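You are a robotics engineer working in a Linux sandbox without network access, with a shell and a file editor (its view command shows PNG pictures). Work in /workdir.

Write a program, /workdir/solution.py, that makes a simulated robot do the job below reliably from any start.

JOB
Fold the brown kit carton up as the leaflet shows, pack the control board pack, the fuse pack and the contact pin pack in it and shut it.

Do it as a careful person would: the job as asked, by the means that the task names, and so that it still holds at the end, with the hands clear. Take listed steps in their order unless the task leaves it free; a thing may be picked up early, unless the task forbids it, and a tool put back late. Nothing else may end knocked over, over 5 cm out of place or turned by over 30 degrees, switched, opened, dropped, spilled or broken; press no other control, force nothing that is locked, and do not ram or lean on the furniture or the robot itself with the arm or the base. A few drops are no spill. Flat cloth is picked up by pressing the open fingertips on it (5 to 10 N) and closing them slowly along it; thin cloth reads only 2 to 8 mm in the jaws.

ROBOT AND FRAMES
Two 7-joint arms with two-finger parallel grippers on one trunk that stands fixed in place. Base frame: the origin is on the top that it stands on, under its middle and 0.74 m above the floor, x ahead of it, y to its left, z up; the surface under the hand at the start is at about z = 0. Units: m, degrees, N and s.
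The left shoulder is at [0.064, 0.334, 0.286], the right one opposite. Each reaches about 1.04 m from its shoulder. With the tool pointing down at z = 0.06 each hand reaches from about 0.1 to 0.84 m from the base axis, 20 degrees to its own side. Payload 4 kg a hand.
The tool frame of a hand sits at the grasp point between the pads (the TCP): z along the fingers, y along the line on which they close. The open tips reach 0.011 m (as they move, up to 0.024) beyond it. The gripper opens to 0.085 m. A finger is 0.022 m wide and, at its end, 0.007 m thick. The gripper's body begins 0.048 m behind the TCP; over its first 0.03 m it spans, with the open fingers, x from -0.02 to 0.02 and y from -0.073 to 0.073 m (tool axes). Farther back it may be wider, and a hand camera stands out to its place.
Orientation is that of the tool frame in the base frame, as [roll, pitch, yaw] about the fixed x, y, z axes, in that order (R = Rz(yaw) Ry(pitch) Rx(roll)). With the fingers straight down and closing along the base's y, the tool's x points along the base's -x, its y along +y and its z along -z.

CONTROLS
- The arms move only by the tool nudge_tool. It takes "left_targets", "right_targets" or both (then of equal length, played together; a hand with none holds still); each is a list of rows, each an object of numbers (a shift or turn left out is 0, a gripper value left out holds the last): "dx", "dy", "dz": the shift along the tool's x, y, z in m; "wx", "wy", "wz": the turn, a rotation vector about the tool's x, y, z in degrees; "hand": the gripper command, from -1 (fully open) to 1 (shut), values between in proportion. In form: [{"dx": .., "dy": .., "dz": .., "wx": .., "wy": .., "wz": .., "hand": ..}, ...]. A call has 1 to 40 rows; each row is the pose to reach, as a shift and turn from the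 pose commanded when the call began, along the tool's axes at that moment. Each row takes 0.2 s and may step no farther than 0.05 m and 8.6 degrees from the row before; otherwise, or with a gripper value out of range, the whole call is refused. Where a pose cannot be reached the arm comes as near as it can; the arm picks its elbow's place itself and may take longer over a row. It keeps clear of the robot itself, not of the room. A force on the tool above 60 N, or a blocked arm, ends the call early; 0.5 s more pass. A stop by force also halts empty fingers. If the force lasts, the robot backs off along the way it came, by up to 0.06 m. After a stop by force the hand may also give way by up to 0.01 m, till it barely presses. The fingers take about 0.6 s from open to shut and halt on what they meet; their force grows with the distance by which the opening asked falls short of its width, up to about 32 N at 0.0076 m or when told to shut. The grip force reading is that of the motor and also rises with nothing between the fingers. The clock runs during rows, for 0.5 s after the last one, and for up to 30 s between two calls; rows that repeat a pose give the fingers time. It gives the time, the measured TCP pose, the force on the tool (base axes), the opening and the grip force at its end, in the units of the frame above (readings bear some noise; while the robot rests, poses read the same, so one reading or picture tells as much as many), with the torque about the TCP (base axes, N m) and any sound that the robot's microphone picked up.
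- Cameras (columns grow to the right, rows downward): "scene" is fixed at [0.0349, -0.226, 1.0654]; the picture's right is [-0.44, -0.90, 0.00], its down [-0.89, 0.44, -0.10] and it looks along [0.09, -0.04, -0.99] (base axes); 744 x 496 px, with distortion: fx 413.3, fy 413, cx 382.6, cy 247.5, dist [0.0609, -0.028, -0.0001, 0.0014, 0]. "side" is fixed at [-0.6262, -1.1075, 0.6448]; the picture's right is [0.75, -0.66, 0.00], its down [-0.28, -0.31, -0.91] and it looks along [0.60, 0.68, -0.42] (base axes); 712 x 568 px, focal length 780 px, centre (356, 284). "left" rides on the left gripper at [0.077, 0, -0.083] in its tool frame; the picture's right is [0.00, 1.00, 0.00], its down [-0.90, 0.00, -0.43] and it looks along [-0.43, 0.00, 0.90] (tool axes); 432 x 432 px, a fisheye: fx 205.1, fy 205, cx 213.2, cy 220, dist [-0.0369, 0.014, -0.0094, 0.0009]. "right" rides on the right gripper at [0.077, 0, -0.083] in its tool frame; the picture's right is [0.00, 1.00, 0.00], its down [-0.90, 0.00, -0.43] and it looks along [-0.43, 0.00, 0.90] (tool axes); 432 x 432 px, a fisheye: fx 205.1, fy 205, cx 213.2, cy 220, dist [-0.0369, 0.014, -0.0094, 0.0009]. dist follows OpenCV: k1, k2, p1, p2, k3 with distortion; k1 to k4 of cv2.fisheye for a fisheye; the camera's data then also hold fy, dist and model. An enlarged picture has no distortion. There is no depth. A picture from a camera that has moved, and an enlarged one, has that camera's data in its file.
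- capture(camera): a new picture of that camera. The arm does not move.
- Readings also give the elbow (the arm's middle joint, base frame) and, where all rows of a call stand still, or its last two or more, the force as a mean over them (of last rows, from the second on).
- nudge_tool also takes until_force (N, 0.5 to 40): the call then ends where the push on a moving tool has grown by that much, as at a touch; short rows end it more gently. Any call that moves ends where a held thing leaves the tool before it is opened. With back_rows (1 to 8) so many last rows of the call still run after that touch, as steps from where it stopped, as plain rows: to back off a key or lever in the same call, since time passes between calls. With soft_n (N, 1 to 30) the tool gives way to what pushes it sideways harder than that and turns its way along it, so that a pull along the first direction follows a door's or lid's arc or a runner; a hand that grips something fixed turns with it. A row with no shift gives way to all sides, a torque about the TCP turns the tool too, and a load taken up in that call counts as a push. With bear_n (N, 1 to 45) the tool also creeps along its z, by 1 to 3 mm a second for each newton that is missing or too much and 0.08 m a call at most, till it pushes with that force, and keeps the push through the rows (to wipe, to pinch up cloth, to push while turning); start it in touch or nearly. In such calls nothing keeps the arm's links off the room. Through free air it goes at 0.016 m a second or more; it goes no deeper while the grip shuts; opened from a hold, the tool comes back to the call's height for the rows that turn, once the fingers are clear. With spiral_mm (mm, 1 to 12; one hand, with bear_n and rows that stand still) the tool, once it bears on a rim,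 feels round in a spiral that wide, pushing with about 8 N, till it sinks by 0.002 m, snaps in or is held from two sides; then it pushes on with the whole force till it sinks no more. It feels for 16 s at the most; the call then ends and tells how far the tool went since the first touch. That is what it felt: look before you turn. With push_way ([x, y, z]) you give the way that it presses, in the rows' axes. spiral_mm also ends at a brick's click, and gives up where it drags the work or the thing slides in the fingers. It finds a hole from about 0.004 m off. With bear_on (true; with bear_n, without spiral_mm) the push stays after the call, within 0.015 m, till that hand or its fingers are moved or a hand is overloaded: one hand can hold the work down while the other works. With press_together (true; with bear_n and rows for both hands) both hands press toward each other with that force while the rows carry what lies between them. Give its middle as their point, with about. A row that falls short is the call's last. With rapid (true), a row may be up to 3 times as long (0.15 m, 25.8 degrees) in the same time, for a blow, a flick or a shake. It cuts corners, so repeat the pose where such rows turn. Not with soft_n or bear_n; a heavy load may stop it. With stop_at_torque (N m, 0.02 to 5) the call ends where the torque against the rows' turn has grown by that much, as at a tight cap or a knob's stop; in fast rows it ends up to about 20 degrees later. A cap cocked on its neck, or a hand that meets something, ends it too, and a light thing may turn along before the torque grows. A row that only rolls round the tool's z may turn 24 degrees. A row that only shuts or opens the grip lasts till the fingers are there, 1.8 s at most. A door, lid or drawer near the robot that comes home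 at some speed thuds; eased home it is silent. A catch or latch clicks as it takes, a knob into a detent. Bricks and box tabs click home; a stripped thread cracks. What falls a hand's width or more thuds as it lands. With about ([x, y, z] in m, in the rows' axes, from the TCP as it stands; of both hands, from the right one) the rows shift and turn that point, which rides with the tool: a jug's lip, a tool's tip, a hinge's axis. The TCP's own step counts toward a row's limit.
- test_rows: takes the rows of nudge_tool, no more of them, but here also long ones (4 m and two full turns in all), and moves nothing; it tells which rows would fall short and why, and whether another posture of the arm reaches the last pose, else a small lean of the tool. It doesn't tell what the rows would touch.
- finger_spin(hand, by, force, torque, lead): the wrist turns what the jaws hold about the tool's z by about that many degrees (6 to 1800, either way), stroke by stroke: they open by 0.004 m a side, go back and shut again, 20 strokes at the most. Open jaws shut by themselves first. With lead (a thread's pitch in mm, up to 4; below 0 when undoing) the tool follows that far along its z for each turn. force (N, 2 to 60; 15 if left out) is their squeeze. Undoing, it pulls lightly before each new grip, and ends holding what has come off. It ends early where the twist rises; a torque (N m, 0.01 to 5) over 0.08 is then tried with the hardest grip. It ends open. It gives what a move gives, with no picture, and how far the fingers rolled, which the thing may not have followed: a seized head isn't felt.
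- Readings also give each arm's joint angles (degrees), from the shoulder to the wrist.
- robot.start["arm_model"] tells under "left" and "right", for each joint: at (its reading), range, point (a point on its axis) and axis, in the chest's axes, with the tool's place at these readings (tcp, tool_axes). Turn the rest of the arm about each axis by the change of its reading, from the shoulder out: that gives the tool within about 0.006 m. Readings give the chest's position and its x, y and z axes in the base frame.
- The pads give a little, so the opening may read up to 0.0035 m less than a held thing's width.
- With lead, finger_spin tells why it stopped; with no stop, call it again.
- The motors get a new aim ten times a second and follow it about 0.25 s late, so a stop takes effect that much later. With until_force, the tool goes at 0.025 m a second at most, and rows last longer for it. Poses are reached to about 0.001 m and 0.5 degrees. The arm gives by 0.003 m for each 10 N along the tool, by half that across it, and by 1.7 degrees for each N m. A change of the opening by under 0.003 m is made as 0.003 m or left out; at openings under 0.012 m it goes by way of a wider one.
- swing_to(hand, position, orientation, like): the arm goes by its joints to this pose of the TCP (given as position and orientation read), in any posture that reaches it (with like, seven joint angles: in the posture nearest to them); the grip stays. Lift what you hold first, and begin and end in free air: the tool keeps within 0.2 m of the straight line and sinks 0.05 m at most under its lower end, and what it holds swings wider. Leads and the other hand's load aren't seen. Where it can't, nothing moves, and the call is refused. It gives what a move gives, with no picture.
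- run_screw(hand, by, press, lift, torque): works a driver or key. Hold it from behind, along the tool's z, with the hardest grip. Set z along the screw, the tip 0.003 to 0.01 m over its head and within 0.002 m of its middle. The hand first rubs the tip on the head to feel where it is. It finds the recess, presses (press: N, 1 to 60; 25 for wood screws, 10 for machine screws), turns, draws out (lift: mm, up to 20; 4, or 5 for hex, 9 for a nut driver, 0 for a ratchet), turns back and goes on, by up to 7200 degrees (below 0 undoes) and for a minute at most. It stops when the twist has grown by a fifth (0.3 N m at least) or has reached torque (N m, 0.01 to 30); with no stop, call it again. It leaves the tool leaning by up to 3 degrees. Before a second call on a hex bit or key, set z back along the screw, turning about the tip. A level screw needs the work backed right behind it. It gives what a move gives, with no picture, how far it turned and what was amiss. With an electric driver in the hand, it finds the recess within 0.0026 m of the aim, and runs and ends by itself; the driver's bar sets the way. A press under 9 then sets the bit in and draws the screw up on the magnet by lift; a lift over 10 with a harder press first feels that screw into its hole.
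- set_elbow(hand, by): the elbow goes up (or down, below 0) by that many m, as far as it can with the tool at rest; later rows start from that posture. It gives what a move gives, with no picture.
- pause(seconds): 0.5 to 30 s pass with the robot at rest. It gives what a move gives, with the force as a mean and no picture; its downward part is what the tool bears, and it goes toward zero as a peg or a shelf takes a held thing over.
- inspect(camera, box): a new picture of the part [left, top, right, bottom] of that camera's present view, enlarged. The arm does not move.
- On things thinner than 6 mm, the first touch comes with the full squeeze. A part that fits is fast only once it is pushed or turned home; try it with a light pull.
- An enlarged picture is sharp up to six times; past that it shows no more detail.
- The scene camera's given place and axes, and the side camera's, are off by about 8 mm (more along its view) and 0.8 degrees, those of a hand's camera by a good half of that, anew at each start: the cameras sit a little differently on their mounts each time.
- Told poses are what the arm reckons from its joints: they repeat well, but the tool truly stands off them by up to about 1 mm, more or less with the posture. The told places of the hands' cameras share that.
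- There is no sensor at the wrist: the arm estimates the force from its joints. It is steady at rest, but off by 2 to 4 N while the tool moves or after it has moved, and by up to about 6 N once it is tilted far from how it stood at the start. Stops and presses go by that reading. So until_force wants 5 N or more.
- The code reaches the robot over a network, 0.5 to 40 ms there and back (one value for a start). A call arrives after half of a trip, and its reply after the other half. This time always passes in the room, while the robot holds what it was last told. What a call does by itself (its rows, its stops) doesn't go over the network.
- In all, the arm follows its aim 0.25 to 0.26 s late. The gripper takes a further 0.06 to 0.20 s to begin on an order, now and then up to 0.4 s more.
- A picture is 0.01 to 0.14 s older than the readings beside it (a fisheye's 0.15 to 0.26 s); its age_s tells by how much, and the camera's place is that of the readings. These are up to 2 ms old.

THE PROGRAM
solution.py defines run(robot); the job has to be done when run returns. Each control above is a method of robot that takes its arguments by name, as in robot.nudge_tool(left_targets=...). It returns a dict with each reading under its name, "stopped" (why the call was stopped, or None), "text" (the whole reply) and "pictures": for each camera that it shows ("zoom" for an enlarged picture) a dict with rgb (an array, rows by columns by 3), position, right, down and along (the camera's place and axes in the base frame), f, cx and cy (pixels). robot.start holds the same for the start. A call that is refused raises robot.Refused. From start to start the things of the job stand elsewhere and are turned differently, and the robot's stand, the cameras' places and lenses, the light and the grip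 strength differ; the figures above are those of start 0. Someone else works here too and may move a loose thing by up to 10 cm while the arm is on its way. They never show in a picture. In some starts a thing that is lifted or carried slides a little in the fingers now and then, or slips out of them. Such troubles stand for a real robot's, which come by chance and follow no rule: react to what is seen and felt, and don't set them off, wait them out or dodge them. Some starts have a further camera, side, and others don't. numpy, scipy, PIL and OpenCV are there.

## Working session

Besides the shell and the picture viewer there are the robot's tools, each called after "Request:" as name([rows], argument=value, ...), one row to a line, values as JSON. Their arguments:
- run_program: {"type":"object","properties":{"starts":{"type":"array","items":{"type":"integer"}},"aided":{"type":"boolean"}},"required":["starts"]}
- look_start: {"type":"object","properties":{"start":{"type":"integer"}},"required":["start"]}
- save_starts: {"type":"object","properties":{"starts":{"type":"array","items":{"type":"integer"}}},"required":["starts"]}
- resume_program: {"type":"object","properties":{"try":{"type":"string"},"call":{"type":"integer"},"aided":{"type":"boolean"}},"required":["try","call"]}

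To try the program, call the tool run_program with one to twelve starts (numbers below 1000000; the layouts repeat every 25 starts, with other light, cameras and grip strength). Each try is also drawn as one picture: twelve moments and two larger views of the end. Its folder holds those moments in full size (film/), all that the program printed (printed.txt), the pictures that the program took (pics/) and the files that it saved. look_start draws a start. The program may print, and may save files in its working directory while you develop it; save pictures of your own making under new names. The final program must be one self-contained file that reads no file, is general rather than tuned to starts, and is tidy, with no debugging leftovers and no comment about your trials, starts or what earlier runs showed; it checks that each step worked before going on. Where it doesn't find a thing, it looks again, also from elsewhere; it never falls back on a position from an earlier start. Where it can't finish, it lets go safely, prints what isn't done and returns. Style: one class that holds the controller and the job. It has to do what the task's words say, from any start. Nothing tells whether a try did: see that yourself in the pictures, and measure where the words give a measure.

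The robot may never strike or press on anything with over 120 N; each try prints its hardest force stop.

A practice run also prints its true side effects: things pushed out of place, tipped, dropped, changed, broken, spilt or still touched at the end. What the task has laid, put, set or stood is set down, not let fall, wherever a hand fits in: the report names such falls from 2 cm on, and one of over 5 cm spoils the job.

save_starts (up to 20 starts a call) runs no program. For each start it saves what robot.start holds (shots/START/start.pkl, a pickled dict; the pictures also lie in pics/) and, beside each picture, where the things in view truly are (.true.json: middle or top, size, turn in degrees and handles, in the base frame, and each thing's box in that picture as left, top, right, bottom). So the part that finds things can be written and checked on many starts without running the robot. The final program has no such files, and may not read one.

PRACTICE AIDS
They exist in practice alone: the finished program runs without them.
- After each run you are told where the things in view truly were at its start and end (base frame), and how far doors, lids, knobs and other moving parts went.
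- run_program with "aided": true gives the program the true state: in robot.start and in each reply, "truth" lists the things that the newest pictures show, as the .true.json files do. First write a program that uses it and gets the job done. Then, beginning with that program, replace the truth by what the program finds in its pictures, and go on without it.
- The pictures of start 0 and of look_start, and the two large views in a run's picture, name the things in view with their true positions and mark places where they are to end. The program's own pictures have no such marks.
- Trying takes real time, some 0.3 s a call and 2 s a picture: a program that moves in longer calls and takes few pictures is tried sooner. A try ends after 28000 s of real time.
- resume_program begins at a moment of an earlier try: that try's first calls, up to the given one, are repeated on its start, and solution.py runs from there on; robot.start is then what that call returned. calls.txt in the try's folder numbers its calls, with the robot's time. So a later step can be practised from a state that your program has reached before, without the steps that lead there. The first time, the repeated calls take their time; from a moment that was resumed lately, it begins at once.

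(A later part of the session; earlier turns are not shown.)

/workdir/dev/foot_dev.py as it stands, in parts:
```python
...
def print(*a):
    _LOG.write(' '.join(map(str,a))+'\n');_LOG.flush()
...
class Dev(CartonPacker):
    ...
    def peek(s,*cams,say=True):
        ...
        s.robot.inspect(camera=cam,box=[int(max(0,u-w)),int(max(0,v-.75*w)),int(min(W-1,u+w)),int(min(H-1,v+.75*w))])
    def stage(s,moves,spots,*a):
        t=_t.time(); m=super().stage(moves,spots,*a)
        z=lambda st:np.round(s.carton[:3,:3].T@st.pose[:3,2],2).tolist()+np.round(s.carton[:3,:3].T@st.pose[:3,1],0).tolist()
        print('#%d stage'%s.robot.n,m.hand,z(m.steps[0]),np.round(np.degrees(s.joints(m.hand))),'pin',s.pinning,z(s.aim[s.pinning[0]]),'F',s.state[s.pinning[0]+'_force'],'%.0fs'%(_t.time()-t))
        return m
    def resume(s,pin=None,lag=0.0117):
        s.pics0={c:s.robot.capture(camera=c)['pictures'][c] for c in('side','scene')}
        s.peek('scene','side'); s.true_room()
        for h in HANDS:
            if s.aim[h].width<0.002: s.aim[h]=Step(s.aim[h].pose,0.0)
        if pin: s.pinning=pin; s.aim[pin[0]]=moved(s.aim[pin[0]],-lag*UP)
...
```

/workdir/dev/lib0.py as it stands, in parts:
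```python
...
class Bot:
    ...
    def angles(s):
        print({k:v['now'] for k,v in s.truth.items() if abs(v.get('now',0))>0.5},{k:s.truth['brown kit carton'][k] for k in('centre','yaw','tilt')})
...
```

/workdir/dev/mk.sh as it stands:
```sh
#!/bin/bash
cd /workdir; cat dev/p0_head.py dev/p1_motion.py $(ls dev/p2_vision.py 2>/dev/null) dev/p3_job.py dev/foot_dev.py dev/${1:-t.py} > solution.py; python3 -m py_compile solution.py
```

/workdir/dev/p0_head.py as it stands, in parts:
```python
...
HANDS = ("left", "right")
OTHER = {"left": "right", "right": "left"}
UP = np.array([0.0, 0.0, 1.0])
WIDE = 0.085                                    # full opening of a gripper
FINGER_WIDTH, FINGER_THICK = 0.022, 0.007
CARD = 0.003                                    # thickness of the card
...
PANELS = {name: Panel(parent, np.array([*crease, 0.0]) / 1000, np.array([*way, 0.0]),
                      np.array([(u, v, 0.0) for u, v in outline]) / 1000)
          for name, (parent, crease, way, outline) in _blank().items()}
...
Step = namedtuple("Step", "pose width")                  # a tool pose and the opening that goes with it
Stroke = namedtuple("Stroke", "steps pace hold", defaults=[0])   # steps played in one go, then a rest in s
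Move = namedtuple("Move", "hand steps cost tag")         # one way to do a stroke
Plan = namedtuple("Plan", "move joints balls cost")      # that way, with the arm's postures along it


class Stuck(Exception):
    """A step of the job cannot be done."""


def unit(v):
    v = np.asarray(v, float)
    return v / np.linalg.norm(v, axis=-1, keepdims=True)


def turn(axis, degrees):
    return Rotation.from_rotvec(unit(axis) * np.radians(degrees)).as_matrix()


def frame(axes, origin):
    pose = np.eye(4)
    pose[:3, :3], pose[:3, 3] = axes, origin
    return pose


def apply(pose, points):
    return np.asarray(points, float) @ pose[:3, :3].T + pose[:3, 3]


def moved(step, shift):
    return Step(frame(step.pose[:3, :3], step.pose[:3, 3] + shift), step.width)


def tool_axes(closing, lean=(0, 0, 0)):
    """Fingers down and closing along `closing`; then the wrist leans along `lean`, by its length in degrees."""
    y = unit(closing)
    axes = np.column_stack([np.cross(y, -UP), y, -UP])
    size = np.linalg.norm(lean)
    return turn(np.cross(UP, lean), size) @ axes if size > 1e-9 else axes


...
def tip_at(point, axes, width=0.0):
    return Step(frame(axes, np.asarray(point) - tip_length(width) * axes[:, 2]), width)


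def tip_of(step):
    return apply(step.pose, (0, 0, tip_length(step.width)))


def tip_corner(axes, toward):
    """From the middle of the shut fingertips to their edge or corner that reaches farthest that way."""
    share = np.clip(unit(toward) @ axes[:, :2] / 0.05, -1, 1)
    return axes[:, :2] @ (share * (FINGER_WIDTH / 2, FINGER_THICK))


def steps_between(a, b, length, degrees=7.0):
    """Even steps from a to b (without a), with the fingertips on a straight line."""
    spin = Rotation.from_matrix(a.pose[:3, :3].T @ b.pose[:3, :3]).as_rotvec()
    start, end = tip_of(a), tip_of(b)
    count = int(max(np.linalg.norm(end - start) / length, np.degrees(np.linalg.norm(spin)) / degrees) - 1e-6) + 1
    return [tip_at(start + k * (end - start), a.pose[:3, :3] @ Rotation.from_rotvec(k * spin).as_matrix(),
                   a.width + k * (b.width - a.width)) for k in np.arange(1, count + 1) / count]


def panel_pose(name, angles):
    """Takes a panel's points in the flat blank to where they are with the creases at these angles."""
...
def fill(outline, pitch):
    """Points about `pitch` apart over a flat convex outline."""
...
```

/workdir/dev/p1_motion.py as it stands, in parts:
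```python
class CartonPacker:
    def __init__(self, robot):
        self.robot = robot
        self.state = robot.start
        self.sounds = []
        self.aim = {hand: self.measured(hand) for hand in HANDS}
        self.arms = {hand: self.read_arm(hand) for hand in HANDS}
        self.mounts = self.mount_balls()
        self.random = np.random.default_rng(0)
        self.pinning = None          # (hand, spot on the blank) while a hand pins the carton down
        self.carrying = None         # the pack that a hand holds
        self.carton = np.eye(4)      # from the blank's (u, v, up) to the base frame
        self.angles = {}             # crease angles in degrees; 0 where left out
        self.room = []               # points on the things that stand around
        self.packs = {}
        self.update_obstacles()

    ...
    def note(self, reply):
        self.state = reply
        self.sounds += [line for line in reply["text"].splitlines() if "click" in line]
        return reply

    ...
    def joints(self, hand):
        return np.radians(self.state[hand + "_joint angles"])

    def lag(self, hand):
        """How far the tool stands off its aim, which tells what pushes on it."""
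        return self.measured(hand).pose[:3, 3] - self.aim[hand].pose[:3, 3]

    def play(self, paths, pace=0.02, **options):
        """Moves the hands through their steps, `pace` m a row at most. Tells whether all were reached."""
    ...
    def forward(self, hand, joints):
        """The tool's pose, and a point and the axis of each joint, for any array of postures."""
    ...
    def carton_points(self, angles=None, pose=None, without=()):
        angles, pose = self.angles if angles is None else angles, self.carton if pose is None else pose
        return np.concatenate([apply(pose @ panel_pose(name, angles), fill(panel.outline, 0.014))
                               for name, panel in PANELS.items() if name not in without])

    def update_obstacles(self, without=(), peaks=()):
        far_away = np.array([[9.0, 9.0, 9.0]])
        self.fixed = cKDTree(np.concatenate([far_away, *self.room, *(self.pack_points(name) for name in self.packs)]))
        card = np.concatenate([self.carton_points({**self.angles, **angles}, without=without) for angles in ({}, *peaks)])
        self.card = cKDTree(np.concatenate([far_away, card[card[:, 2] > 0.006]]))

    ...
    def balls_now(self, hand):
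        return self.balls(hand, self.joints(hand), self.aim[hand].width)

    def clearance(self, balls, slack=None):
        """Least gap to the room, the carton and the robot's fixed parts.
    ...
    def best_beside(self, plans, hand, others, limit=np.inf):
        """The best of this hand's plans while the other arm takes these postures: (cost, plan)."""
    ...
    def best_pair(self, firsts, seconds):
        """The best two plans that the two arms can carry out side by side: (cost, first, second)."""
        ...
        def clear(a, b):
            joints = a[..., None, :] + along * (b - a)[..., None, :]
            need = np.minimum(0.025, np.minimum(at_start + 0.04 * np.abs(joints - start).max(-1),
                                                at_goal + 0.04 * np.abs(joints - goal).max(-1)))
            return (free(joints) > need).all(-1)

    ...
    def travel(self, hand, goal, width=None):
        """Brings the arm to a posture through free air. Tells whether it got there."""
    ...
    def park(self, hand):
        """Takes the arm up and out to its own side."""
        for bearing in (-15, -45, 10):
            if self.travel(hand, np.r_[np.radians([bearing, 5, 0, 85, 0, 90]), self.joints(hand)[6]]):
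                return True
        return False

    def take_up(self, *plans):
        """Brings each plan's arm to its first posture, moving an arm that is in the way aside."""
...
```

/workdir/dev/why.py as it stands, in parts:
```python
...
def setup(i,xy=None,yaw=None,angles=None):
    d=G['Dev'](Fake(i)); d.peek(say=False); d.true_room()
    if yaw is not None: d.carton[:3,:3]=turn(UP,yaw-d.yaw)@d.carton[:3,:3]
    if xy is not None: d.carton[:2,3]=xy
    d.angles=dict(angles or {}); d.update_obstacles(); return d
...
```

View /workdir/dev/s2.png

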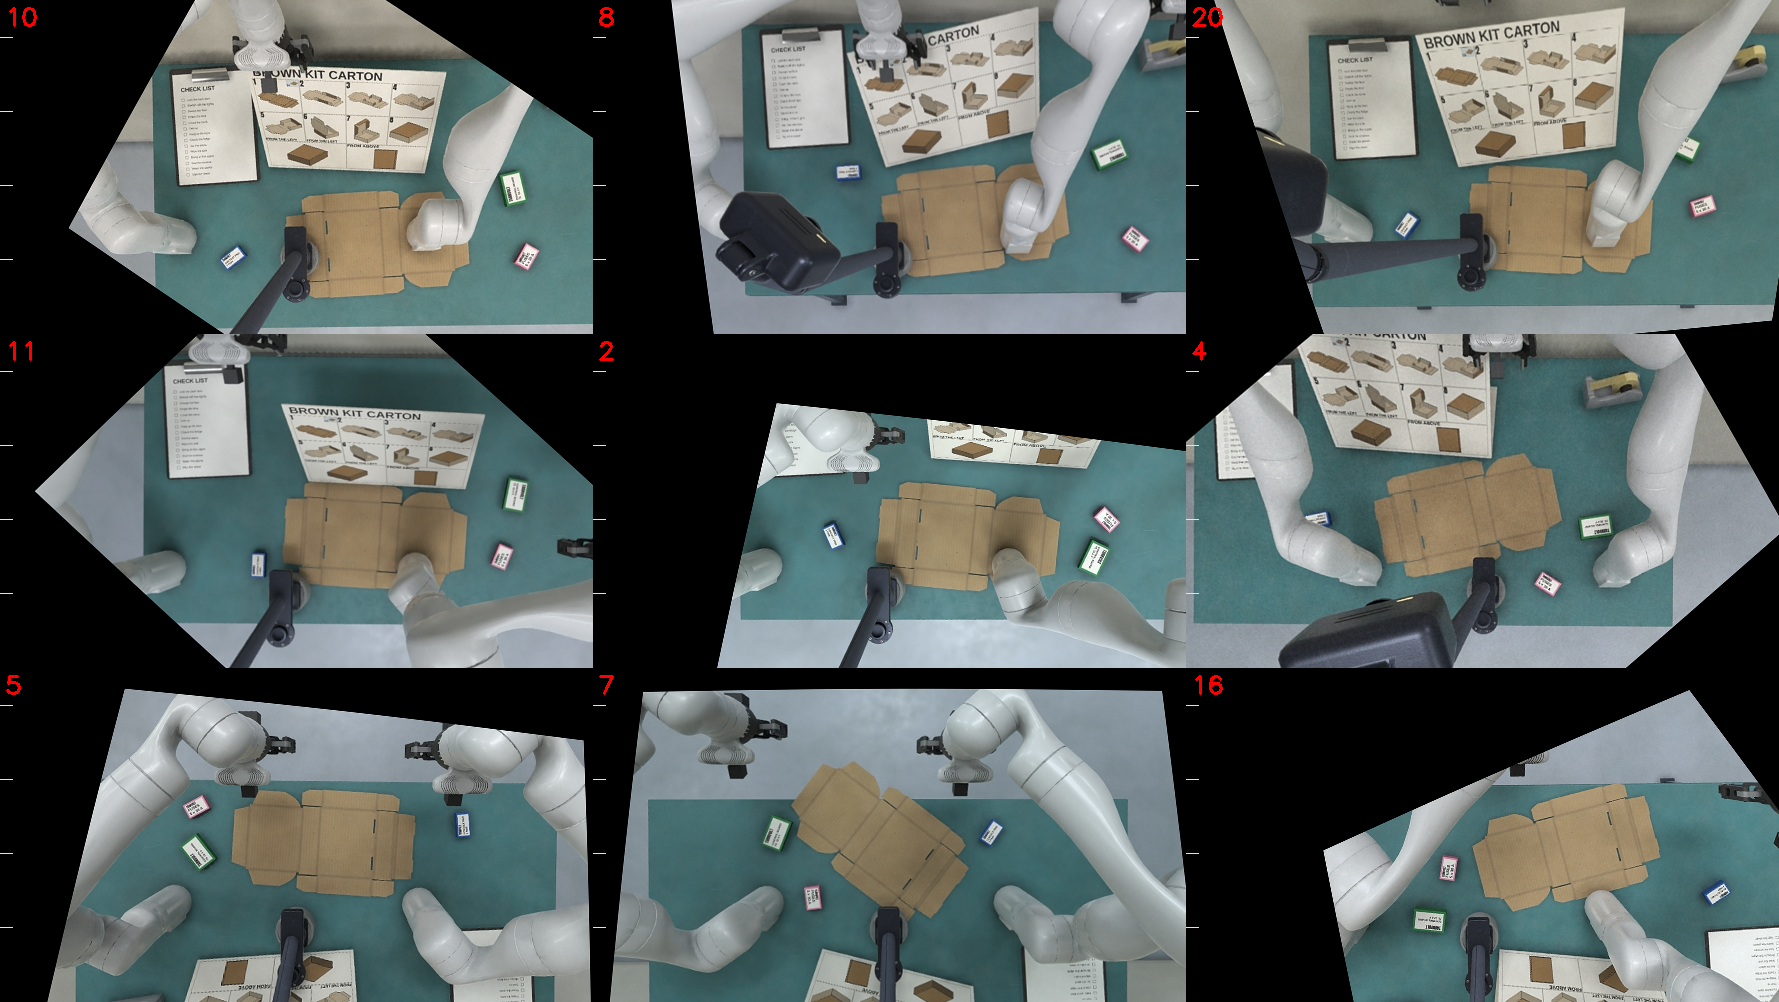

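```bash
cd /workdir; cp -r dev /tmp/dev_bak1
python3 - <<'E'
s=open('dev/p0_head.py').read()
s=s.replace('''Plan = namedtuple("Plan", "move joints balls cost")      # that way, with the arm's postures along it
''','''Plan = namedtuple("Plan", "move joints balls cost")      # that way, with the arm's postures along it
# A two-handed step: the ways to do it, the ways to hold the carton, the panels it moves, their farthest angles.
Work = namedtuple("Work", "moves pins moving peaks", defaults=[(), ()])
LID = ("back", "lid", "flap", "far wing", "near wing")
FRONT = ("front", "rim", "inner")
''')
s=s.replace('''def steps_between(''','''def open_tip(axes, finger, toward):
    """From the middle between the wide open fingertips to the point of the one on the `finger` side
    that reaches farthest that way."""
    side = np.sign(axes[:, 1] @ finger)
    corners = np.array([(x, side * (WIDE / 2 + y), z) for x in (-0.01, 0.01) for y, z in ((0, 0), (0.007, 0), (0.0115, -0.003))]) @ axes.T
    reach = corners @ unit(toward)
    return corners[reach > reach.max() - 0.0005].mean(0)


def way(hand, strokes, cost):
    strokes = [Stroke(*stroke) for stroke in strokes]
    return Move(hand, [step for stroke in strokes for step in stroke.steps], cost, strokes)


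def steps_between(''')
s=s.replace("def way(hand","def move_of(hand")
open('dev/p0_head.py','w').write(s)
E
cat > dev/p3_job.py <<'E'
    # ------------------------------------------------------------------ the carton's frame

    def at(self, u, v, height=CARD / 2):
        return apply(self.carton, (u, v, height - CARD / 2))

    @property
    def across(self):
        return self.carton[:3, 0]

    @property
    def lengthwise(self):
        return self.carton[:3, 1]

    def crease(self, name, offset=0.0):
        """A point of a panel's crease, the way outward and the way up from it when unfolded."""
        panel = PANELS[name]
        pose = self.carton @ panel_pose(panel.parent, self.angles)
        return apply(pose, panel.crease + offset * np.abs(np.cross(panel.way, UP))), pose[:3, :3] @ panel.way, pose[:3, 2]

    def closings(self):
        return self.across, -self.across, self.lengthwise, -self.lengthwise

    def slanted(self, axes, degrees):
        """These tool axes with the wrist leaning across the carton, to its far side."""
        return turn(np.cross(UP, self.across), degrees) @ axes

    # ------------------------------------------------------------------ pinning the carton down

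    def pins(self, *spots):
        """Shut fingertips bear on the flat card at one of these spots (u, v, cost)."""
        moves = []
        leans = [np.zeros(3)] + [size * turn(UP, bearing) @ self.across for size in (16, 30) for bearing in range(0, 360, 45)]
        for closing, lean in product(self.closings(), leans):
            axes = tool_axes(closing, lean)
            for (u, v, cost), hand in product(spots, HANDS):
                down = tip_at(self.at(u, v, CARD) - tip_corner(axes, -UP), axes)
                moves.append(Move(hand, [moved(down, 0.085 * UP), down], cost + (np.linalg.norm(lean) / 45) ** 2, (u, v, 0.014)))
        return moves

    def rim_pins(self, places, closings):
        """The fingertips, leaning outward, bear on the outer edge of the rim and leave the opening free."""
        moves, out = [], -self.lengthwise
        for u, hand, closing, lean, slant in product(places, HANDS, closings, (28, 36), (0, 14, 26)):
            axes = self.slanted(tool_axes(closing, lean * out), slant)
            down = self.corner_at(self.at(u, -0.072, 0.0555), axes)
            moves.append(Move(hand, [moved(down, 0.05 * UP), down], (slant / 25) ** 2 - lean / 50, (u, -0.078, 0.008)))
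        return moves

    def corner_at(self, point, axes):
        """Shut fingertips that lean out over the front wall, with the middle of their upper edge at this point."""
        edge = max((FINGER_WIDTH / 2 * axes[:, 0], FINGER_THICK * axes[:, 1]), key=lambda half: abs(unit(half) @ self.lengthwise))
        return tip_at(point - edge * np.sign(edge @ self.lengthwise), axes)

    def pin(self, move):
        hand, down, depth = move.hand, self.corrected(move.steps[-1]), move.tag[2]
        self.play({hand: [moved(down, 0.012 * UP)]}, 0.025)
        self.pinning = (hand, move.tag)
        if not self.play({hand: [moved(down, -depth * UP)]}, 0.006) or not depth - 0.006 < self.lag(hand)[2] < depth + 0.004:
            self.unpin()
            raise Stuck("a fingertip did not come down on the card")

    def unpin(self):
        if self.pinning:
            hand, self.pinning = self.pinning[0], None
            self.rise(hand)

    def rise(self, hand, height=0.09):
        now = self.aim[hand]
        self.play({hand: [moved(now, max(0.015, height - tip_of(now)[2]) * UP)]}, 0.025)

    def pair(self, work):
        """The best way for both arms to do a work: (cost, the working arm's plan, the pinning arm's plan)."""
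        self.update_obstacles(without=work.moving)
        plans = self.plans(work.moves)
        self.update_obstacles(peaks=work.peaks)
        best = (np.inf, None, None)
        if plans and self.pinning and any(self.pinning[1] == pin.tag for pin in work.pins):
            holder = self.balls_now(self.pinning[0])
            cost, plan = self.best_beside(plans, OTHER[self.pinning[0]], [holder])
            if plan and self.clearance(holder, 0.005) > 0:
                best = (cost, plan, None)
        if plans and best[0] > plans[0].cost + 1.5:
            hands = {OTHER[plan.move.hand] for plan in plans}
            fresh = self.best_pair(plans, self.plans([pin for pin in work.pins if pin.hand in hands], slack=0.005))
            best = fresh if fresh[0] < best[0] - 0.5 else best
        self.update_obstacles()
        return best

    def stage(self, work):
        """Pins the carton and brings the other hand to the start of the best move, which is returned."""
        self.planned = self.carton.copy()
        _, plan, pin = self.pair(work)
        if plan and not pin and not self.travel(plan.move.hand, plan.joints[0], plan.move.steps[0].width):
            self.unpin()
            _, plan, pin = self.pair(work)
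        if plan is None:
            raise Stuck("the two hands cannot both reach the carton")
        if pin:
            self.unpin()
            self.take_up(pin, plan)
            self.pin(pin.move)
        self.track()
        return plan.move

    def corrected(self, step):
        """A planned step, moved along with what the carton has moved since."""
        return Step(self.carton @ np.linalg.inv(self.planned) @ step.pose, step.width)

    def perform(self, hand, strokes, shift=0.0):
        for stroke in strokes:
            self.do(hand, Stroke(*stroke), shift)

    def do(self, hand, stroke, shift=0.0):
        if not self.play({hand: [moved(self.corrected(step), shift) for step in stroke.steps]}, stroke.pace):
            raise Stuck("a hand was stopped on its way")
        if stroke.hold:
            self.note(self.robot.pause(seconds=stroke.hold))

    # ------------------------------------------------------------------ folding a panel that lies flat

    def nose_at(self, point, out, axes):
        """The shut fingertips with their lower front edge at this point, facing against `out`."""
        corner = tip_corner(axes, -out - UP)
        return tip_at(point - corner - UP * (tip_corner(axes, -UP)[2] - corner[2]), axes)

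    def lift_grips(self, out):
        """Ways to hold the shut fingers against a cut edge, with what each costs."""
        along = np.cross(out, UP)
        for sign, lean in product((1, -1), (4, 14, 24)):
            yield tool_axes(sign * along, -lean * out), lean / 40
            yield tool_axes(sign * out, -lean * out), lean / 40 + 3
            for slant in (-10, 10):
                yield tool_axes(sign * out, slant * along - lean * out), lean / 40 + 4

    def lift_strokes(self, crease, out, length, axes, gap=0.009):
        """The fingertips bear on a panel's cut edge and lift it a little by friction; then they bear on it anew."""
        def nose(radius, degrees):
            return self.nose_at(crease + turn(np.cross(out, UP), degrees) @ (radius * out - 0.002 * UP), out, axes)

        down, touch = nose(length + gap, 0), nose(length - 0.008, 0)
        short = [nose(length - 0.009, a) for a in np.linspace(5, 31, 6)]
        return [([moved(down, 0.09 * UP), moved(down, 0.012 * UP)], 0.025), ([down, touch], 0.005), (short, 0.006, 3),
                ([moved(short[-1], 0.024 * out), moved(down, 0.008 * UP), down, nose(length - 0.005, 0)], 0.008)]

    def lift(self, move, out):
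        """Plays a move that begins with lift strokes. The edge is found by feel, and must come along."""
        hand, (approach, touch, short, again, *rest) = move.hand, move.tag
        self.perform(hand, [approach])
        shift = np.zeros(3)
        for wanted in (0.0055, 0.0065, 0.005, 0.0075):
            self.perform(hand, [touch], shift)
            for _ in range(5):
                missing = wanted - self.lag(hand) @ out
                if abs(missing) < 0.001:
                    break
                shift = shift - 1.2 * missing * out
                self.perform(hand, [(touch.steps[-1:], 0.005)], shift)
            self.perform(hand, [short], shift)
            if self.lag(hand) @ out > 0.0025:
                return self.perform(hand, [again, *rest], shift)
            self.perform(hand, [(again.steps[:2], 0.02)], shift)
        self.rise(hand)
        raise Stuck("the edge of a panel does not come up")

    def flat_work(self, name, length, angle, offsets, pins):
        """Shut fingers carry a panel past upright and hold it there, so that it springs back to where it is wanted."""
        moves = []
        for offset, hand in product(offsets, HANDS):
            crease, out, up = self.crease(name, offset)
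            points = [crease + turn(np.cross(out, up), a) @ ((length - 0.009) * out - CARD / 2 * up)
                      for a in np.linspace(6, angle, int(angle / 6))]
            for axes, cost in self.lift_grips(out):
                arc = [self.nose_at(point, out, axes) for point in points]
                back = arc[:int(len(arc) * 0.45):-2]
                moves.append(move_of(hand, self.lift_strokes(crease, out, length, axes)
                                     + [(arc, 0.008, 6), (back + [moved(back[-1], 0.06 * UP)], 0.02)], 5 * abs(offset) + cost))
        return Work(moves, pins)

    def side_work(self, name):
        sign = PANELS[name].way[0]
        return self.flat_work(name, 0.048, 162, (0, -0.045, 0.045),
                              self.pins(*((-sign * u, v, 3 * abs(v)) for u in (0.02, 0.06) for v in (0, -0.045, 0.045))))

    def wing_work(self, name):
        sign = PANELS[name].way[0]
        return self.flat_work(name, 0.040, 155, (0,), self.pins((-sign * 0.045, 0.21, 0), (-sign * 0.055, 0.175, 0.3), (-sign * 0.055, 0.24, 0.3)))

    def flap_work(self, name):
        return self.flat_work(name, 0.0394, 102, (0,), self.pins((0, 0.05, 0), (0, 0.15, 0), (0, 0, 0.3)))

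    # ------------------------------------------------------------------ the ears

    def ear_work(self, name):
        """Shut fingers sweep an ear round its upright crease, well past square."""
        moves = []
        crease, out, up = self.crease(name)
        inward, side = unit(up * (1, 1, 0)), self.crease(PANELS[name].parent)[0]
        hinge = side + out * (out @ (crease - side)) - 0.0012 * inward
        leans = [np.zeros(3), 12 * inward, 12 * out, -12 * out, 22 * inward, 14 * (inward - out), 14 * (inward + out)]
        for hand, closing, lean in product(HANDS, self.closings(), leans):
            axes = tool_axes(closing, lean)

            def against(degrees, height):
                fold = turn(np.cross(out, inward), degrees)
                push = fold @ inward
                return tip_at(hinge + height * UP + 0.042 * fold @ out - CARD / 2 * push - tip_corner(axes, push) * (1, 1, 0), axes)

            arc = [against(*pair) for pair in np.linspace((-56, 0.02), (145, 0.012), 21)]
            back = [against(*pair) for pair in np.linspace((130, 0.011), (70, 0.006), 5)]
            moves.append(move_of(hand, [([moved(arc[0], 0.08 * UP), arc[0]], 0.025), (arc, 0.015, 5),
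                                        (back + [moved(back[-1], 0.08 * UP)], 0.02)], (np.linalg.norm(lean) / 16) ** 2))
        return Work(moves, self.pins(*((u, v, 0) for u in (-0.03, 0.03) for v in (-0.045, 0.045)), (0, 0.1, 0.2), (0, -0.1, 0.2)))

    # ------------------------------------------------------------------ the front wall

    def front_pins(self):
        return self.pins((0, 0.09, 0), (0, 0.05, 0.3), (0, 0.15, 0.5))

    def inner_wall(self, wall, roll):
        """With the front wall and the roll at these angles: the inner wall's outer face at its crease,
        the way along it and the way out of it."""
        rim = np.interp(roll, (0, 20, 110, 180), (0, 10, 20, 65))
        pose = self.carton @ panel_pose("inner", {"front": wall, "rim": rim, "inner": roll - rim})
        return apply(pose, PANELS["inner"].crease - CARD / 2 * UP), -pose[:3, 1], -pose[:3, 2]

    def bend_work(self, _):
        """Shut fingers bend the inner wall's own crease. They bear toward it all the way, which spares the rim's."""
        moves, out = [], -self.lengthwise
        for hand, (axes, cost) in product(HANDS, self.lift_grips(out)):
            arc = []
            for roll in np.linspace(14, 120, 21):
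                crease, along, normal = self.inner_wall(0, roll)
                below = np.interp(roll, (45, 100, 135), (0.008, 0.014, 0.018))
                arc.append(self.nose_at(crease + 0.04 * along + below * (axes[:, 2] if normal @ axes[:, 2] > 0 else -along), out, axes))
            back = arc[-2:8:-2]
            moves.append(move_of(hand, self.lift_strokes(self.at(0, -0.128), out, 0.0482, axes)
                                 + [(arc, 0.008, 2), (back + [moved(back[-1], 0.01 * out + 0.05 * UP)], 0.015)], cost))
        return Work(moves, self.front_pins(), FRONT)

    def front_work(self, _):
        """Shut fingers lift the front wall by the corner that the bent inner wall makes, and stand it up against the ears."""
        moves = []
        crease, out, up = self.crease("front")
        points = [crease + turn(np.cross(out, up), a) @ (np.interp(a, (30, 80), (0.047, 0.038)) * out - CARD / 2 * up)
                  for a in np.linspace(6, 90, 15)]
        for hand, (axes, cost) in product(HANDS, self.lift_grips(out)):
            arc = [self.nose_at(point, out, axes) for point in points]
            back = arc[:5:-2]
            moves.append(move_of(hand, self.lift_strokes(crease, out, 0.056, axes, 0.045) + [
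                (arc, 0.008, 5), (back + [moved(back[-1], 0.02 * out), moved(back[-1], 0.02 * out + 0.07 * UP)], 0.02)], cost))
        return Work(moves, self.front_pins(), FRONT)

    def roll_work(self, _):
        """The back of the shut fingers rolls the inner wall over the ears; then their knuckle bears on the rim
        while their tips push the wall home, so that its tabs drop into the slots."""
        moves, out = [], -self.lengthwise
        path = [(40, 45), (51, 60), (58, 68), (65, 76), (72, 84), (77, 92), (81, 100), (84, 108), (86, 116), (88, 124),
                (89, 132), (90, 140), (90, 148), (90, 156), (90, 164), (90, 172)]
        for hand, sign, slant in product(HANDS, (1, -1), (0, -10, 10)):
            def leaning(degrees):
                return turn(np.cross(out, UP), degrees) @ tool_axes(sign * out, slant * self.across)

            def tips(*places):
                return [tip_at(self.at(0, v, height), leaning(lean)) for lean, v, height in places]

            arc, axes = [], leaning(4)
            for wall, roll in path:
                crease, along, normal = self.inner_wall(wall, roll)
                back = 0.004 * (normal + axes[:, 2]) + 0.0075 * np.clip(normal @ axes[:, 1] / 0.4, -1, 1) * axes[:, 1]
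                arc.append(tip_at(crease + np.interp(roll, (100, 172), (0.03, 0.036)) * along + back, axes))
            moves.append(move_of(hand, [
                ([moved(arc[0], 0.04 * UP), arc[0]], 0.025), (arc[:7], 0.008), (arc[7:], 0.005),
                (tips((4, -0.060, 0.015), (4, -0.065, 0.014), (4, -0.065, 0.001), (8, -0.068, 0.001), (8, -0.068, -0.004)), 0.003),
                (tips((8, -0.068, 0), (14, -0.074, 0)), 0.002), (tips((14, -0.074, -0.01)), 0.003),
                (tips((8, -0.062, 0.008), (8, -0.05, 0.022), (4, -0.05, 0.062), (0, -0.072, 0.062)), 0.02),
                (tips((0, -0.072, 0.036)), 0.005), (tips((0, -0.072, 0.1)), 0.02)], (slant / 12) ** 2))
        return Work(moves, self.front_pins(), FRONT)

    def roll(self, move):
        hand, (*rolling, slide, press, clear, seat, away) = move.hand, move.tag
        self.perform(hand, rolling)
        self.sounds.clear()
        for deeper in (0, 0.002, 0.004):
            self.perform(hand, [slide, press], -deeper * self.lengthwise)
            if self.sounds:
                return self.perform(hand, [clear, seat, away])
        self.perform(hand, [clear, away])
        raise Stuck("the tabs of the front wall do not click into their slots")

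    # ------------------------------------------------------------------ the back wall and the lid

    def lid_work(self, _):
        """A hand pinches a wing and swings back wall and lid up in one piece."""
        moves, out = [], self.lengthwise
        for side, hand, sign, first, last in product((1, -1), HANDS, (1, -1), (20, 0, -20), (-36, -50)):
            def holding(angle, width=0.0):
                axes = tool_axes(sign * self.across, np.interp(angle, (0, 95), (first, last)) * out)
                pose = self.carton @ panel_pose("lid", {"back": angle, "lid": -0.02 * angle})
                return tip_at(apply(pose, (side * 0.086, 0.182, 0.026)) + 0.012 * axes[:, 2], axes, width)

            down, free = holding(0, 0.03), holding(84, 0.02)
            moves.append(move_of(hand, [
                ([moved(down, 0.07 * UP), down], 0.025), ([holding(0)], 0.01), ([holding(a) for a in np.linspace(6, 94, 15)], 0.015, 5),
                ([holding(84)], 0.02), ([free], 0.01), ([moved(free, -0.05 * free.pose[:3, 2])], 0.025)], 1.5 - (first - last) / 50))
        return Work(moves, self.rim_pins((0, -0.045, 0.045), self.closings()), LID)

    def shut_work(self, u):
        """One open finger carries the lid over, drawing it forward, which keeps the back wall up.
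        Then the hand slides back till its other finger stands behind the back wall, and presses the lid home."""
        moves, out = [], self.lengthwise

        def on_lid(back, lid, reach):
            pose = self.carton @ panel_pose("lid", {"back": back, "lid": lid})
            return apply(pose, PANELS["lid"].crease + (u, reach, -CARD / 2)), pose[:3, 2]

        for hand, sign, slant in product(HANDS, (1, -1), (0, 13, 24)):
            def leaning(degrees):
                return self.slanted(tool_axes(sign * out, degrees * out), slant)

            def pressing(lid, reach, lean):
                point, push = on_lid(90, lid, reach)
                return tip_at(point - open_tip(leaning(lean), -out, push), leaning(lean), WIDE)

            def caging(lid, lean, gap=0.0):
                step, along = pressing(lid, 0.08, lean), on_lid(90, lid, 1)[0] - on_lid(90, lid, 0)[0]
                rear = tip_of(step) + WIDE / 2 * sign * step.pose[:3, 1] - self.at(0, 0.0785 + gap)
                return moved(step, -along * (rear @ out) / (along @ out))

            axes = leaning(19)
            rising = [tip_at(on_lid(back, lid, 0.1446)[0] + below * axes[:, 2] + (WIDE / 2 + 0.0115) * sign * axes[:, 1], axes, WIDE)
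                      for back, lid, below in np.linspace((self.angles["back"] - 10, self.angles["lid"], 0.034), (84, 8, 0.026), 7)]
            start = moved(rising[0], 0.02 * out)
            over = [pressing(lid, 0.115, 19) for lid in (15, 25, 35, 45, 53, 60, 65)]
            moves.append(move_of(hand, [
                ([moved(start, 0.06 * UP), start], 0.025), (rising + over, 0.012),
                ([caging(65, 19, 0.009), caging(65, 31, 0.009), caging(64, 31)], 0.006),
                ([caging(68, 29), caging(72, 27), caging(76, 25)], 0.004), ([caging(82, 22), caging(87, 19), caging(91.5, 17)], 0.004, 4),
                ([caging(86, 17, 0.004), moved(caging(86, 17, 0.004), 0.08 * UP)], 0.008)], (slant / 20) ** 2 + 8 * abs(u)))
        return Work(moves, self.rim_pins((u,), self.closings()[:2]), LID)

    def tuck_strokes(self, u, axes):
        """The pinning hand leaves the rim, folds the flap in, goes down with it and draws back."""
        def on_flap(lid, flap, reach):
            pose = self.carton @ panel_pose("flap", {"back": 90, "lid": lid, "flap": flap})
            point, push = apply(pose, PANELS["flap"].crease + (u, reach, -CARD / 2)), pose[:3, 2]
            share = np.clip(push @ axes[:, 0] / 0.15, -1, 1)
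            return tip_at(point - share * 0.0095 * axes[:, 0] - np.clip(push @ axes[:, 1] / 0.3, -1, 1) * 0.006 * axes[:, 1], axes)

        arc = [on_flap(64, flap, reach) for flap, reach in np.linspace((50, 0.027), (106, 0.021), 9)]
        down = [on_flap(lid, 106, 0.021) for lid in (68, 72, 76)]
        return [([self.corner_at(self.at(u, -0.082, 0.058), axes), self.corner_at(self.at(u, -0.108, 0.075), axes),
                  self.corner_at(self.at(u, -0.104, 0.112), axes), moved(arc[0], -0.01 * axes[:, 2])], 0.015), (arc, 0.004), (down, 0.004),
                ([moved(down[-1], -0.02 * self.lengthwise + 0.004 * UP), moved(down[-1], -0.05 * self.lengthwise + 0.05 * UP)], 0.01)]

    def shut(self, move):
        hand, (approach, over, cage, lower, press, away) = move.hand, move.tag
        other, (u, _, _) = self.pinning
        self.perform(hand, [approach, over, cage])
        self.pinning, self.planned, drift = None, self.carton.copy(), self.planned
        reach, fold, follow, back = self.tuck_strokes(u, self.aim[other].pose[:3, :3])
        self.perform(other, [reach, fold])
        self.planned = drift
        self.play({hand: [self.corrected(step) for step in lower.steps], other: follow[0]}, 0.004)
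        self.play({other: back[0]}, 0.01)
        if self.lag(hand)[2] > 0.003:
            raise Stuck("the flap does not go in behind the front wall")
        self.perform(hand, [press, away])

    # ------------------------------------------------------------------ dragging

    def drag_moves(self, goal):
        """The open fingertips bear on a flat panel and take the carton along to the goal."""
        spin = Rotation.from_matrix(goal[:3, :3] @ self.carton[:3, :3].T).as_rotvec(degrees=True)[2]
        spots = [(0, 0.03, 0.1), (0, -0.03, 0.2)]
        if not self.angles.get("back"):
            spots += [(0, 0.1, 0), (0, 0.17, 0.2), (0, 0.22, 0.4)]
        if not self.angles.get("far side") and not self.angles.get("near side"):
            spots += [(0.04, 0.03, 0.3), (0.04, -0.03, 0.3)]
        moves = []
        for (u, v, cost), hand, closing, lean in product(spots, HANDS, self.closings(), (0, -14, 14, -28, 28)):
            if abs(closing @ self.lengthwise) > 0.5 and (v not in (0.17, 0.22) and not u):
                continue
            spot = np.array([u, v if abs(closing @ self.across) > 0.5 else np.clip(v, 0.19, 0.2) * (not u), CARD / 2])
            start, end = apply(self.carton, spot), apply(goal, spot)
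            path = []
            for k in np.linspace(0, 1, 5):
                axes = turn(UP, k * spin) @ tool_axes(closing, lean * np.cross(closing, UP))
                path.append(tip_at(start + k * (end - start) + UP * FINGER_WIDTH / 2 * abs(axes[2, 0]), axes, WIDE))
            moves.append(Move(hand, [moved(path[0], 0.08 * UP), *path, moved(path[-1], 0.08 * UP)], cost + (lean / 25) ** 2, None))
        return moves

    def drag(self, goal):
        """One pull toward the goal, or as much of the way as a hand can follow."""
        self.unpin()
        self.update_obstacles(without=PANELS)
        for share in (1, 0.6, 0.3):
            spin = Rotation.from_matrix(goal[:3, :3] @ self.carton[:3, :3].T).as_rotvec(degrees=True)[2]
            part = frame(turn(UP, share * spin) @ self.carton[:3, :3], self.carton[:3, 3] + share * (goal - self.carton)[:3, 3])
            plans = self.plans(self.drag_moves(part), slack=0.005)
            if plans:
                break
        self.update_obstacles()
        if not plans:
            raise Stuck("no hand can draw the carton to where there is room")
        plan = self.best_beside(plans, plans[0].move.hand, [self.balls_now(OTHER[plans[0].move.hand])])[1]
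        if plan is None:
            plan = plans[0]
            self.park(OTHER[plan.move.hand])
        self.take_up(plan)
        hand, (_, *path, above) = plan.move.hand, plan.move.steps
        self.play({hand: [moved(path[0], 0.008 * UP)]}, 0.025)
        sink = 0.003
        for _ in range(3):
            self.play({hand: [moved(path[0], -sink * UP)]}, 0.004)
            missing = 0.003 - self.lag(hand)[2]
            if abs(missing) < 0.0008:
                break
            sink += missing
        self.play({hand: [moved(step, -sink * UP) for step in path]}, 0.008)
        self.play({hand: [above]}, 0.02)
        self.carton = part
        self.track()

    def pack_points(self, name):
        return self.packs[name]

    # ------------------------------------------------------------------ the job

    def folds(self):
        """The folds in their order: (name, how it is laid out, how it is played, the angles that it leaves)."""
        def lifting(name):
            return lambda move: self.lift(move, self.crease(name)[1])

        def plain(move):
            self.perform(move.hand, move.tag)

        def side(end):
            return (f"{end} side", self.side_work, lifting(f"{end} side"),
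                    {f"{end} side": 91, f"{end} front ear": -32, f"{end} back ear": -32})

        def ear(end, which):
            return f"{end} {which} ear", self.ear_work, plain, {f"{end} {which} ear": 85, f"{end} side": 86}

        def wing(end):
            return f"{end} wing", self.wing_work, lifting(f"{end} wing"), {f"{end} wing": 88}

        return [side("far"), side("near"), *(ear(*pair) for pair in product(("far", "near"), ("front", "back"))),
                ("inner", self.bend_work, lifting("front"), {"rim": 3, "inner": 67}),
                ("front", self.front_work, lifting("front"), {"front": 45}),
                ("rim", self.roll_work, self.roll, {"front": 90, "rim": 88, "inner": 92, "far side": 89, "near side": 89,
                                                    "far front ear": 90, "near front ear": 90}),
                ("flap", self.flap_work, lifting("flap"), {"flap": 55}), wing("near"), wing("far"),
                ("back", self.lid_work, plain, {"back": 39, "lid": 0})]
E
python3 - <<'E'
s=open('/workdir/dev/foot_dev.py').read()
a=s.index("    def stage(s,moves,spots,*a):"); b=s.index("    def resume(s")
s=s[:a]+'''    def track(s): s.peek('scene',say=False)
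    def stage(s,work):
        t=_t.time(); t0=s.state['time']; m=super().stage(work)
        z=lambda st:np.round(s.carton[:3,:3].T@st.pose[:3,2],2).tolist()+np.round(s.carton[:3,:3].T@st.pose[:3,1],0).tolist()
        print('#%d stage'%s.robot.n,m.hand,z(m.steps[0]),'pin',s.pinning,z(s.aim[s.pinning[0]]),'%.0fs/%.0fs'%(_t.time()-t,s.state['time']-t0))
        return m
    def station(s,x,y,yaw=0):
        return frame(turn(UP,yaw)@np.diag([1,s.side,1.]),(x,y*s.side,CARD/2))
'''+s[b:]
open('/workdir/dev/foot_dev.py','w').write(s)
s=open('/workdir/dev/p1_motion.py').read()
s=s.replace("        self.angles = {}  ","        self.planned = self.carton   # where the carton was when the present moves were planned\n        self.angles = {}  ")
s=s.replace("for name, panel in PANELS.items() if name not in without])","for name, panel in PANELS.items() if name not in without] + [np.zeros((0, 3))])")
open('/workdir/dev/p1_motion.py','w').write(s)
E
cat > dev/maps.py <<'E'
import sys,time; sys.path.insert(0,'/workdir/dev')
from why import *
d=setup(5); d.room=[]; d.packs={}
foot=float(sys.argv[1]); which=sys.argv[2].split(',')
if foot<1: d.room=[fill(np.array([(foot,-.12,0),(foot,.36,0),(foot+.135,.36,.265),(foot+.135,-.12,.265)]),0.015)]
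XS=eval(sys.argv[3]); YS=eval(sys.argv[4])
ang={}
for name,work,_,after in d.folds()+[('shut%d'%(u*1000),lambda n,u=u:d.shut_work(u),None,{}) for u in (0,0.04)]:
    if name in which or which==['all']:
        t=time.time(); print(name,'   y=',YS)
        for x in XS:
            row=[]
            for y in YS:
                d.carton=d.station(x,y); d.angles=dict(ang); c,p,q=d.pair(work(name)); row.append('   .  ' if p is None else '%5.1f%s'%(c,p.move.hand[0]))
            print('  %.2f'%x,''.join(row),flush=True)
        print('  %.1fs each'%((time.time()-t)/len(XS)/len(YS)),flush=True)
    ang.update(after)
E
cat > dev/t.py <<'E'
def trial(d): pass
E
dev/mk.sh; export OMP_NUM_THREADS=1 OPENBLAS_NUM_THREADS=1; cd dev; timeout 300 python3 maps.py 9 all "[.25]" "[-.12,-.03]"
```

```text
far side    y= [-0.12, -0.03]
  0.25   1.4r  1.2r
  6.1s each
near side    y= [-0.12, -0.03]
  0.25   1.6l  1.8l
  4.3s each
far front ear    y= [-0.12, -0.03]
  0.25   1.6r  0.8r
  3.6s each
far back ear    y= [-0.12, -0.03]
  0.25   1.3l  1.1l
  4.5s each
near front ear    y= [-0.12, -0.03]
  0.25   3.8l  2.0l
  4.4s each
near back ear    y= [-0.12, -0.03]
  0.25   2.7l  1.5r
  3.8s each
inner    y= [-0.12, -0.03]
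  0.25   2.3l  1.8r
  2.5s each
front    y= [-0.12, -0.03]
  0.25   2.2l  1.7r
  2.0s each
rim    y= [-0.12, -0.03]
  0.25   1.7l  1.2r
  1.5s each
flap    y= [-0.12, -0.03]
  0.25   1.5l  2.4r
  2.7s each
near wing    y= [-0.12, -0.03]
  0.25   1.5r  1.6r
  2.9s each
far wing    y= [-0.12, -0.03]
  0.25   2.4r  2.4r
  2.0s each
back    y= [-0.12, -0.03]
  0.25   1.5l  1.7l
  1.0s each
shut0    y= [-0.12, -0.03]
  0.25   2.8l  3.2l
  0.2s each
shut40    y= [-0.12, -0.03]
  0.25   1.6l  2.0l
  0.2s each
```

```bash
cd /workdir/dev; export OMP_NUM_THREADS=1 OPENBLAS_NUM_THREADS=1; python3 - <<'E'
from why import *
for i in (5,10):
  d=setup(i)
  for h in HANDS:
    P,p,w=d.forward(h,np.zeros(7)); print(h); print(np.round(np.c_[p,w],3)); print(np.round(P,3))
E
```

```text
left
[[ 0.06   0.33   0.158  0.     0.    -1.   ]
 [ 0.06   0.335  0.286  0.     1.     0.   ]
 [ 0.06   0.342  0.496  0.     0.     1.   ]
 [ 0.06   0.335  0.707 -0.     1.     0.   ]
 [ 0.06   0.329  0.915 -0.     0.     1.   ]
 [ 0.06   0.329  1.021 -0.     1.     0.   ]
 [ 0.06   0.329  1.188 -0.    -0.     1.   ]]
[[-1.    -0.    -0.     0.06 ]
 [ 0.    -1.    -0.     0.329]
 [-0.    -0.     1.     1.33 ]
 [ 0.     0.     0.     1.   ]]
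right
[[ 0.06  -0.33   0.158  0.     0.     1.   ]
 [ 0.06  -0.335  0.286 -0.     1.     0.   ]
 [ 0.06  -0.342  0.496  0.     0.    -1.   ]
 [ 0.06  -0.335  0.707  0.     1.     0.   ]
 [ 0.06  -0.329  0.915  0.    -0.    -1.   ]
 [ 0.06  -0.329  1.021 -0.     1.    -0.   ]
 [ 0.06  -0.329  1.188  0.     0.    -1.   ]]
[[-1.     0.    -0.     0.06 ]
 [-0.    -1.    -0.    -0.329]
 [-0.    -0.     1.     1.33 ]
 [ 0.     0.     0.     1.   ]]
left
[[ 0.06   0.33   0.158  0.     0.    -1.   ]
 [ 0.06   0.336  0.286  0.     1.     0.   ]
 [ 0.06   0.342  0.496  0.    -0.     1.   ]
 [ 0.06   0.336  0.707  0.     1.     0.   ]
 [ 0.06   0.329  0.915  0.    -0.     1.   ]
 [ 0.06   0.329  1.021 -0.     1.     0.   ]
 [ 0.06   0.329  1.189  0.    -0.     1.   ]]
[[-1.    -0.     0.     0.06 ]
 [ 0.    -1.    -0.     0.329]
 [ 0.    -0.     1.     1.331]
 [ 0.     0.     0.     1.   ]]
right
[[ 0.06  -0.33   0.158  0.     0.     1.   ]
 [ 0.06  -0.335  0.286  0.     1.     0.   ]
 [ 0.06  -0.342  0.496  0.    -0.    -1.   ]
 [ 0.06  -0.335  0.707 -0.     1.     0.   ]
 [ 0.06  -0.329  0.915  0.     0.    -1.   ]
 [ 0.06  -0.329  1.021 -0.     1.    -0.   ]
 [ 0.06  -0.328  1.188  0.    -0.    -1.   ]]
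[[-1.     0.    -0.     0.06 ]
 [-0.    -1.     0.    -0.328]
 [-0.     0.     1.     1.331]
 [ 0.     0.     0.     1.   ]]
```

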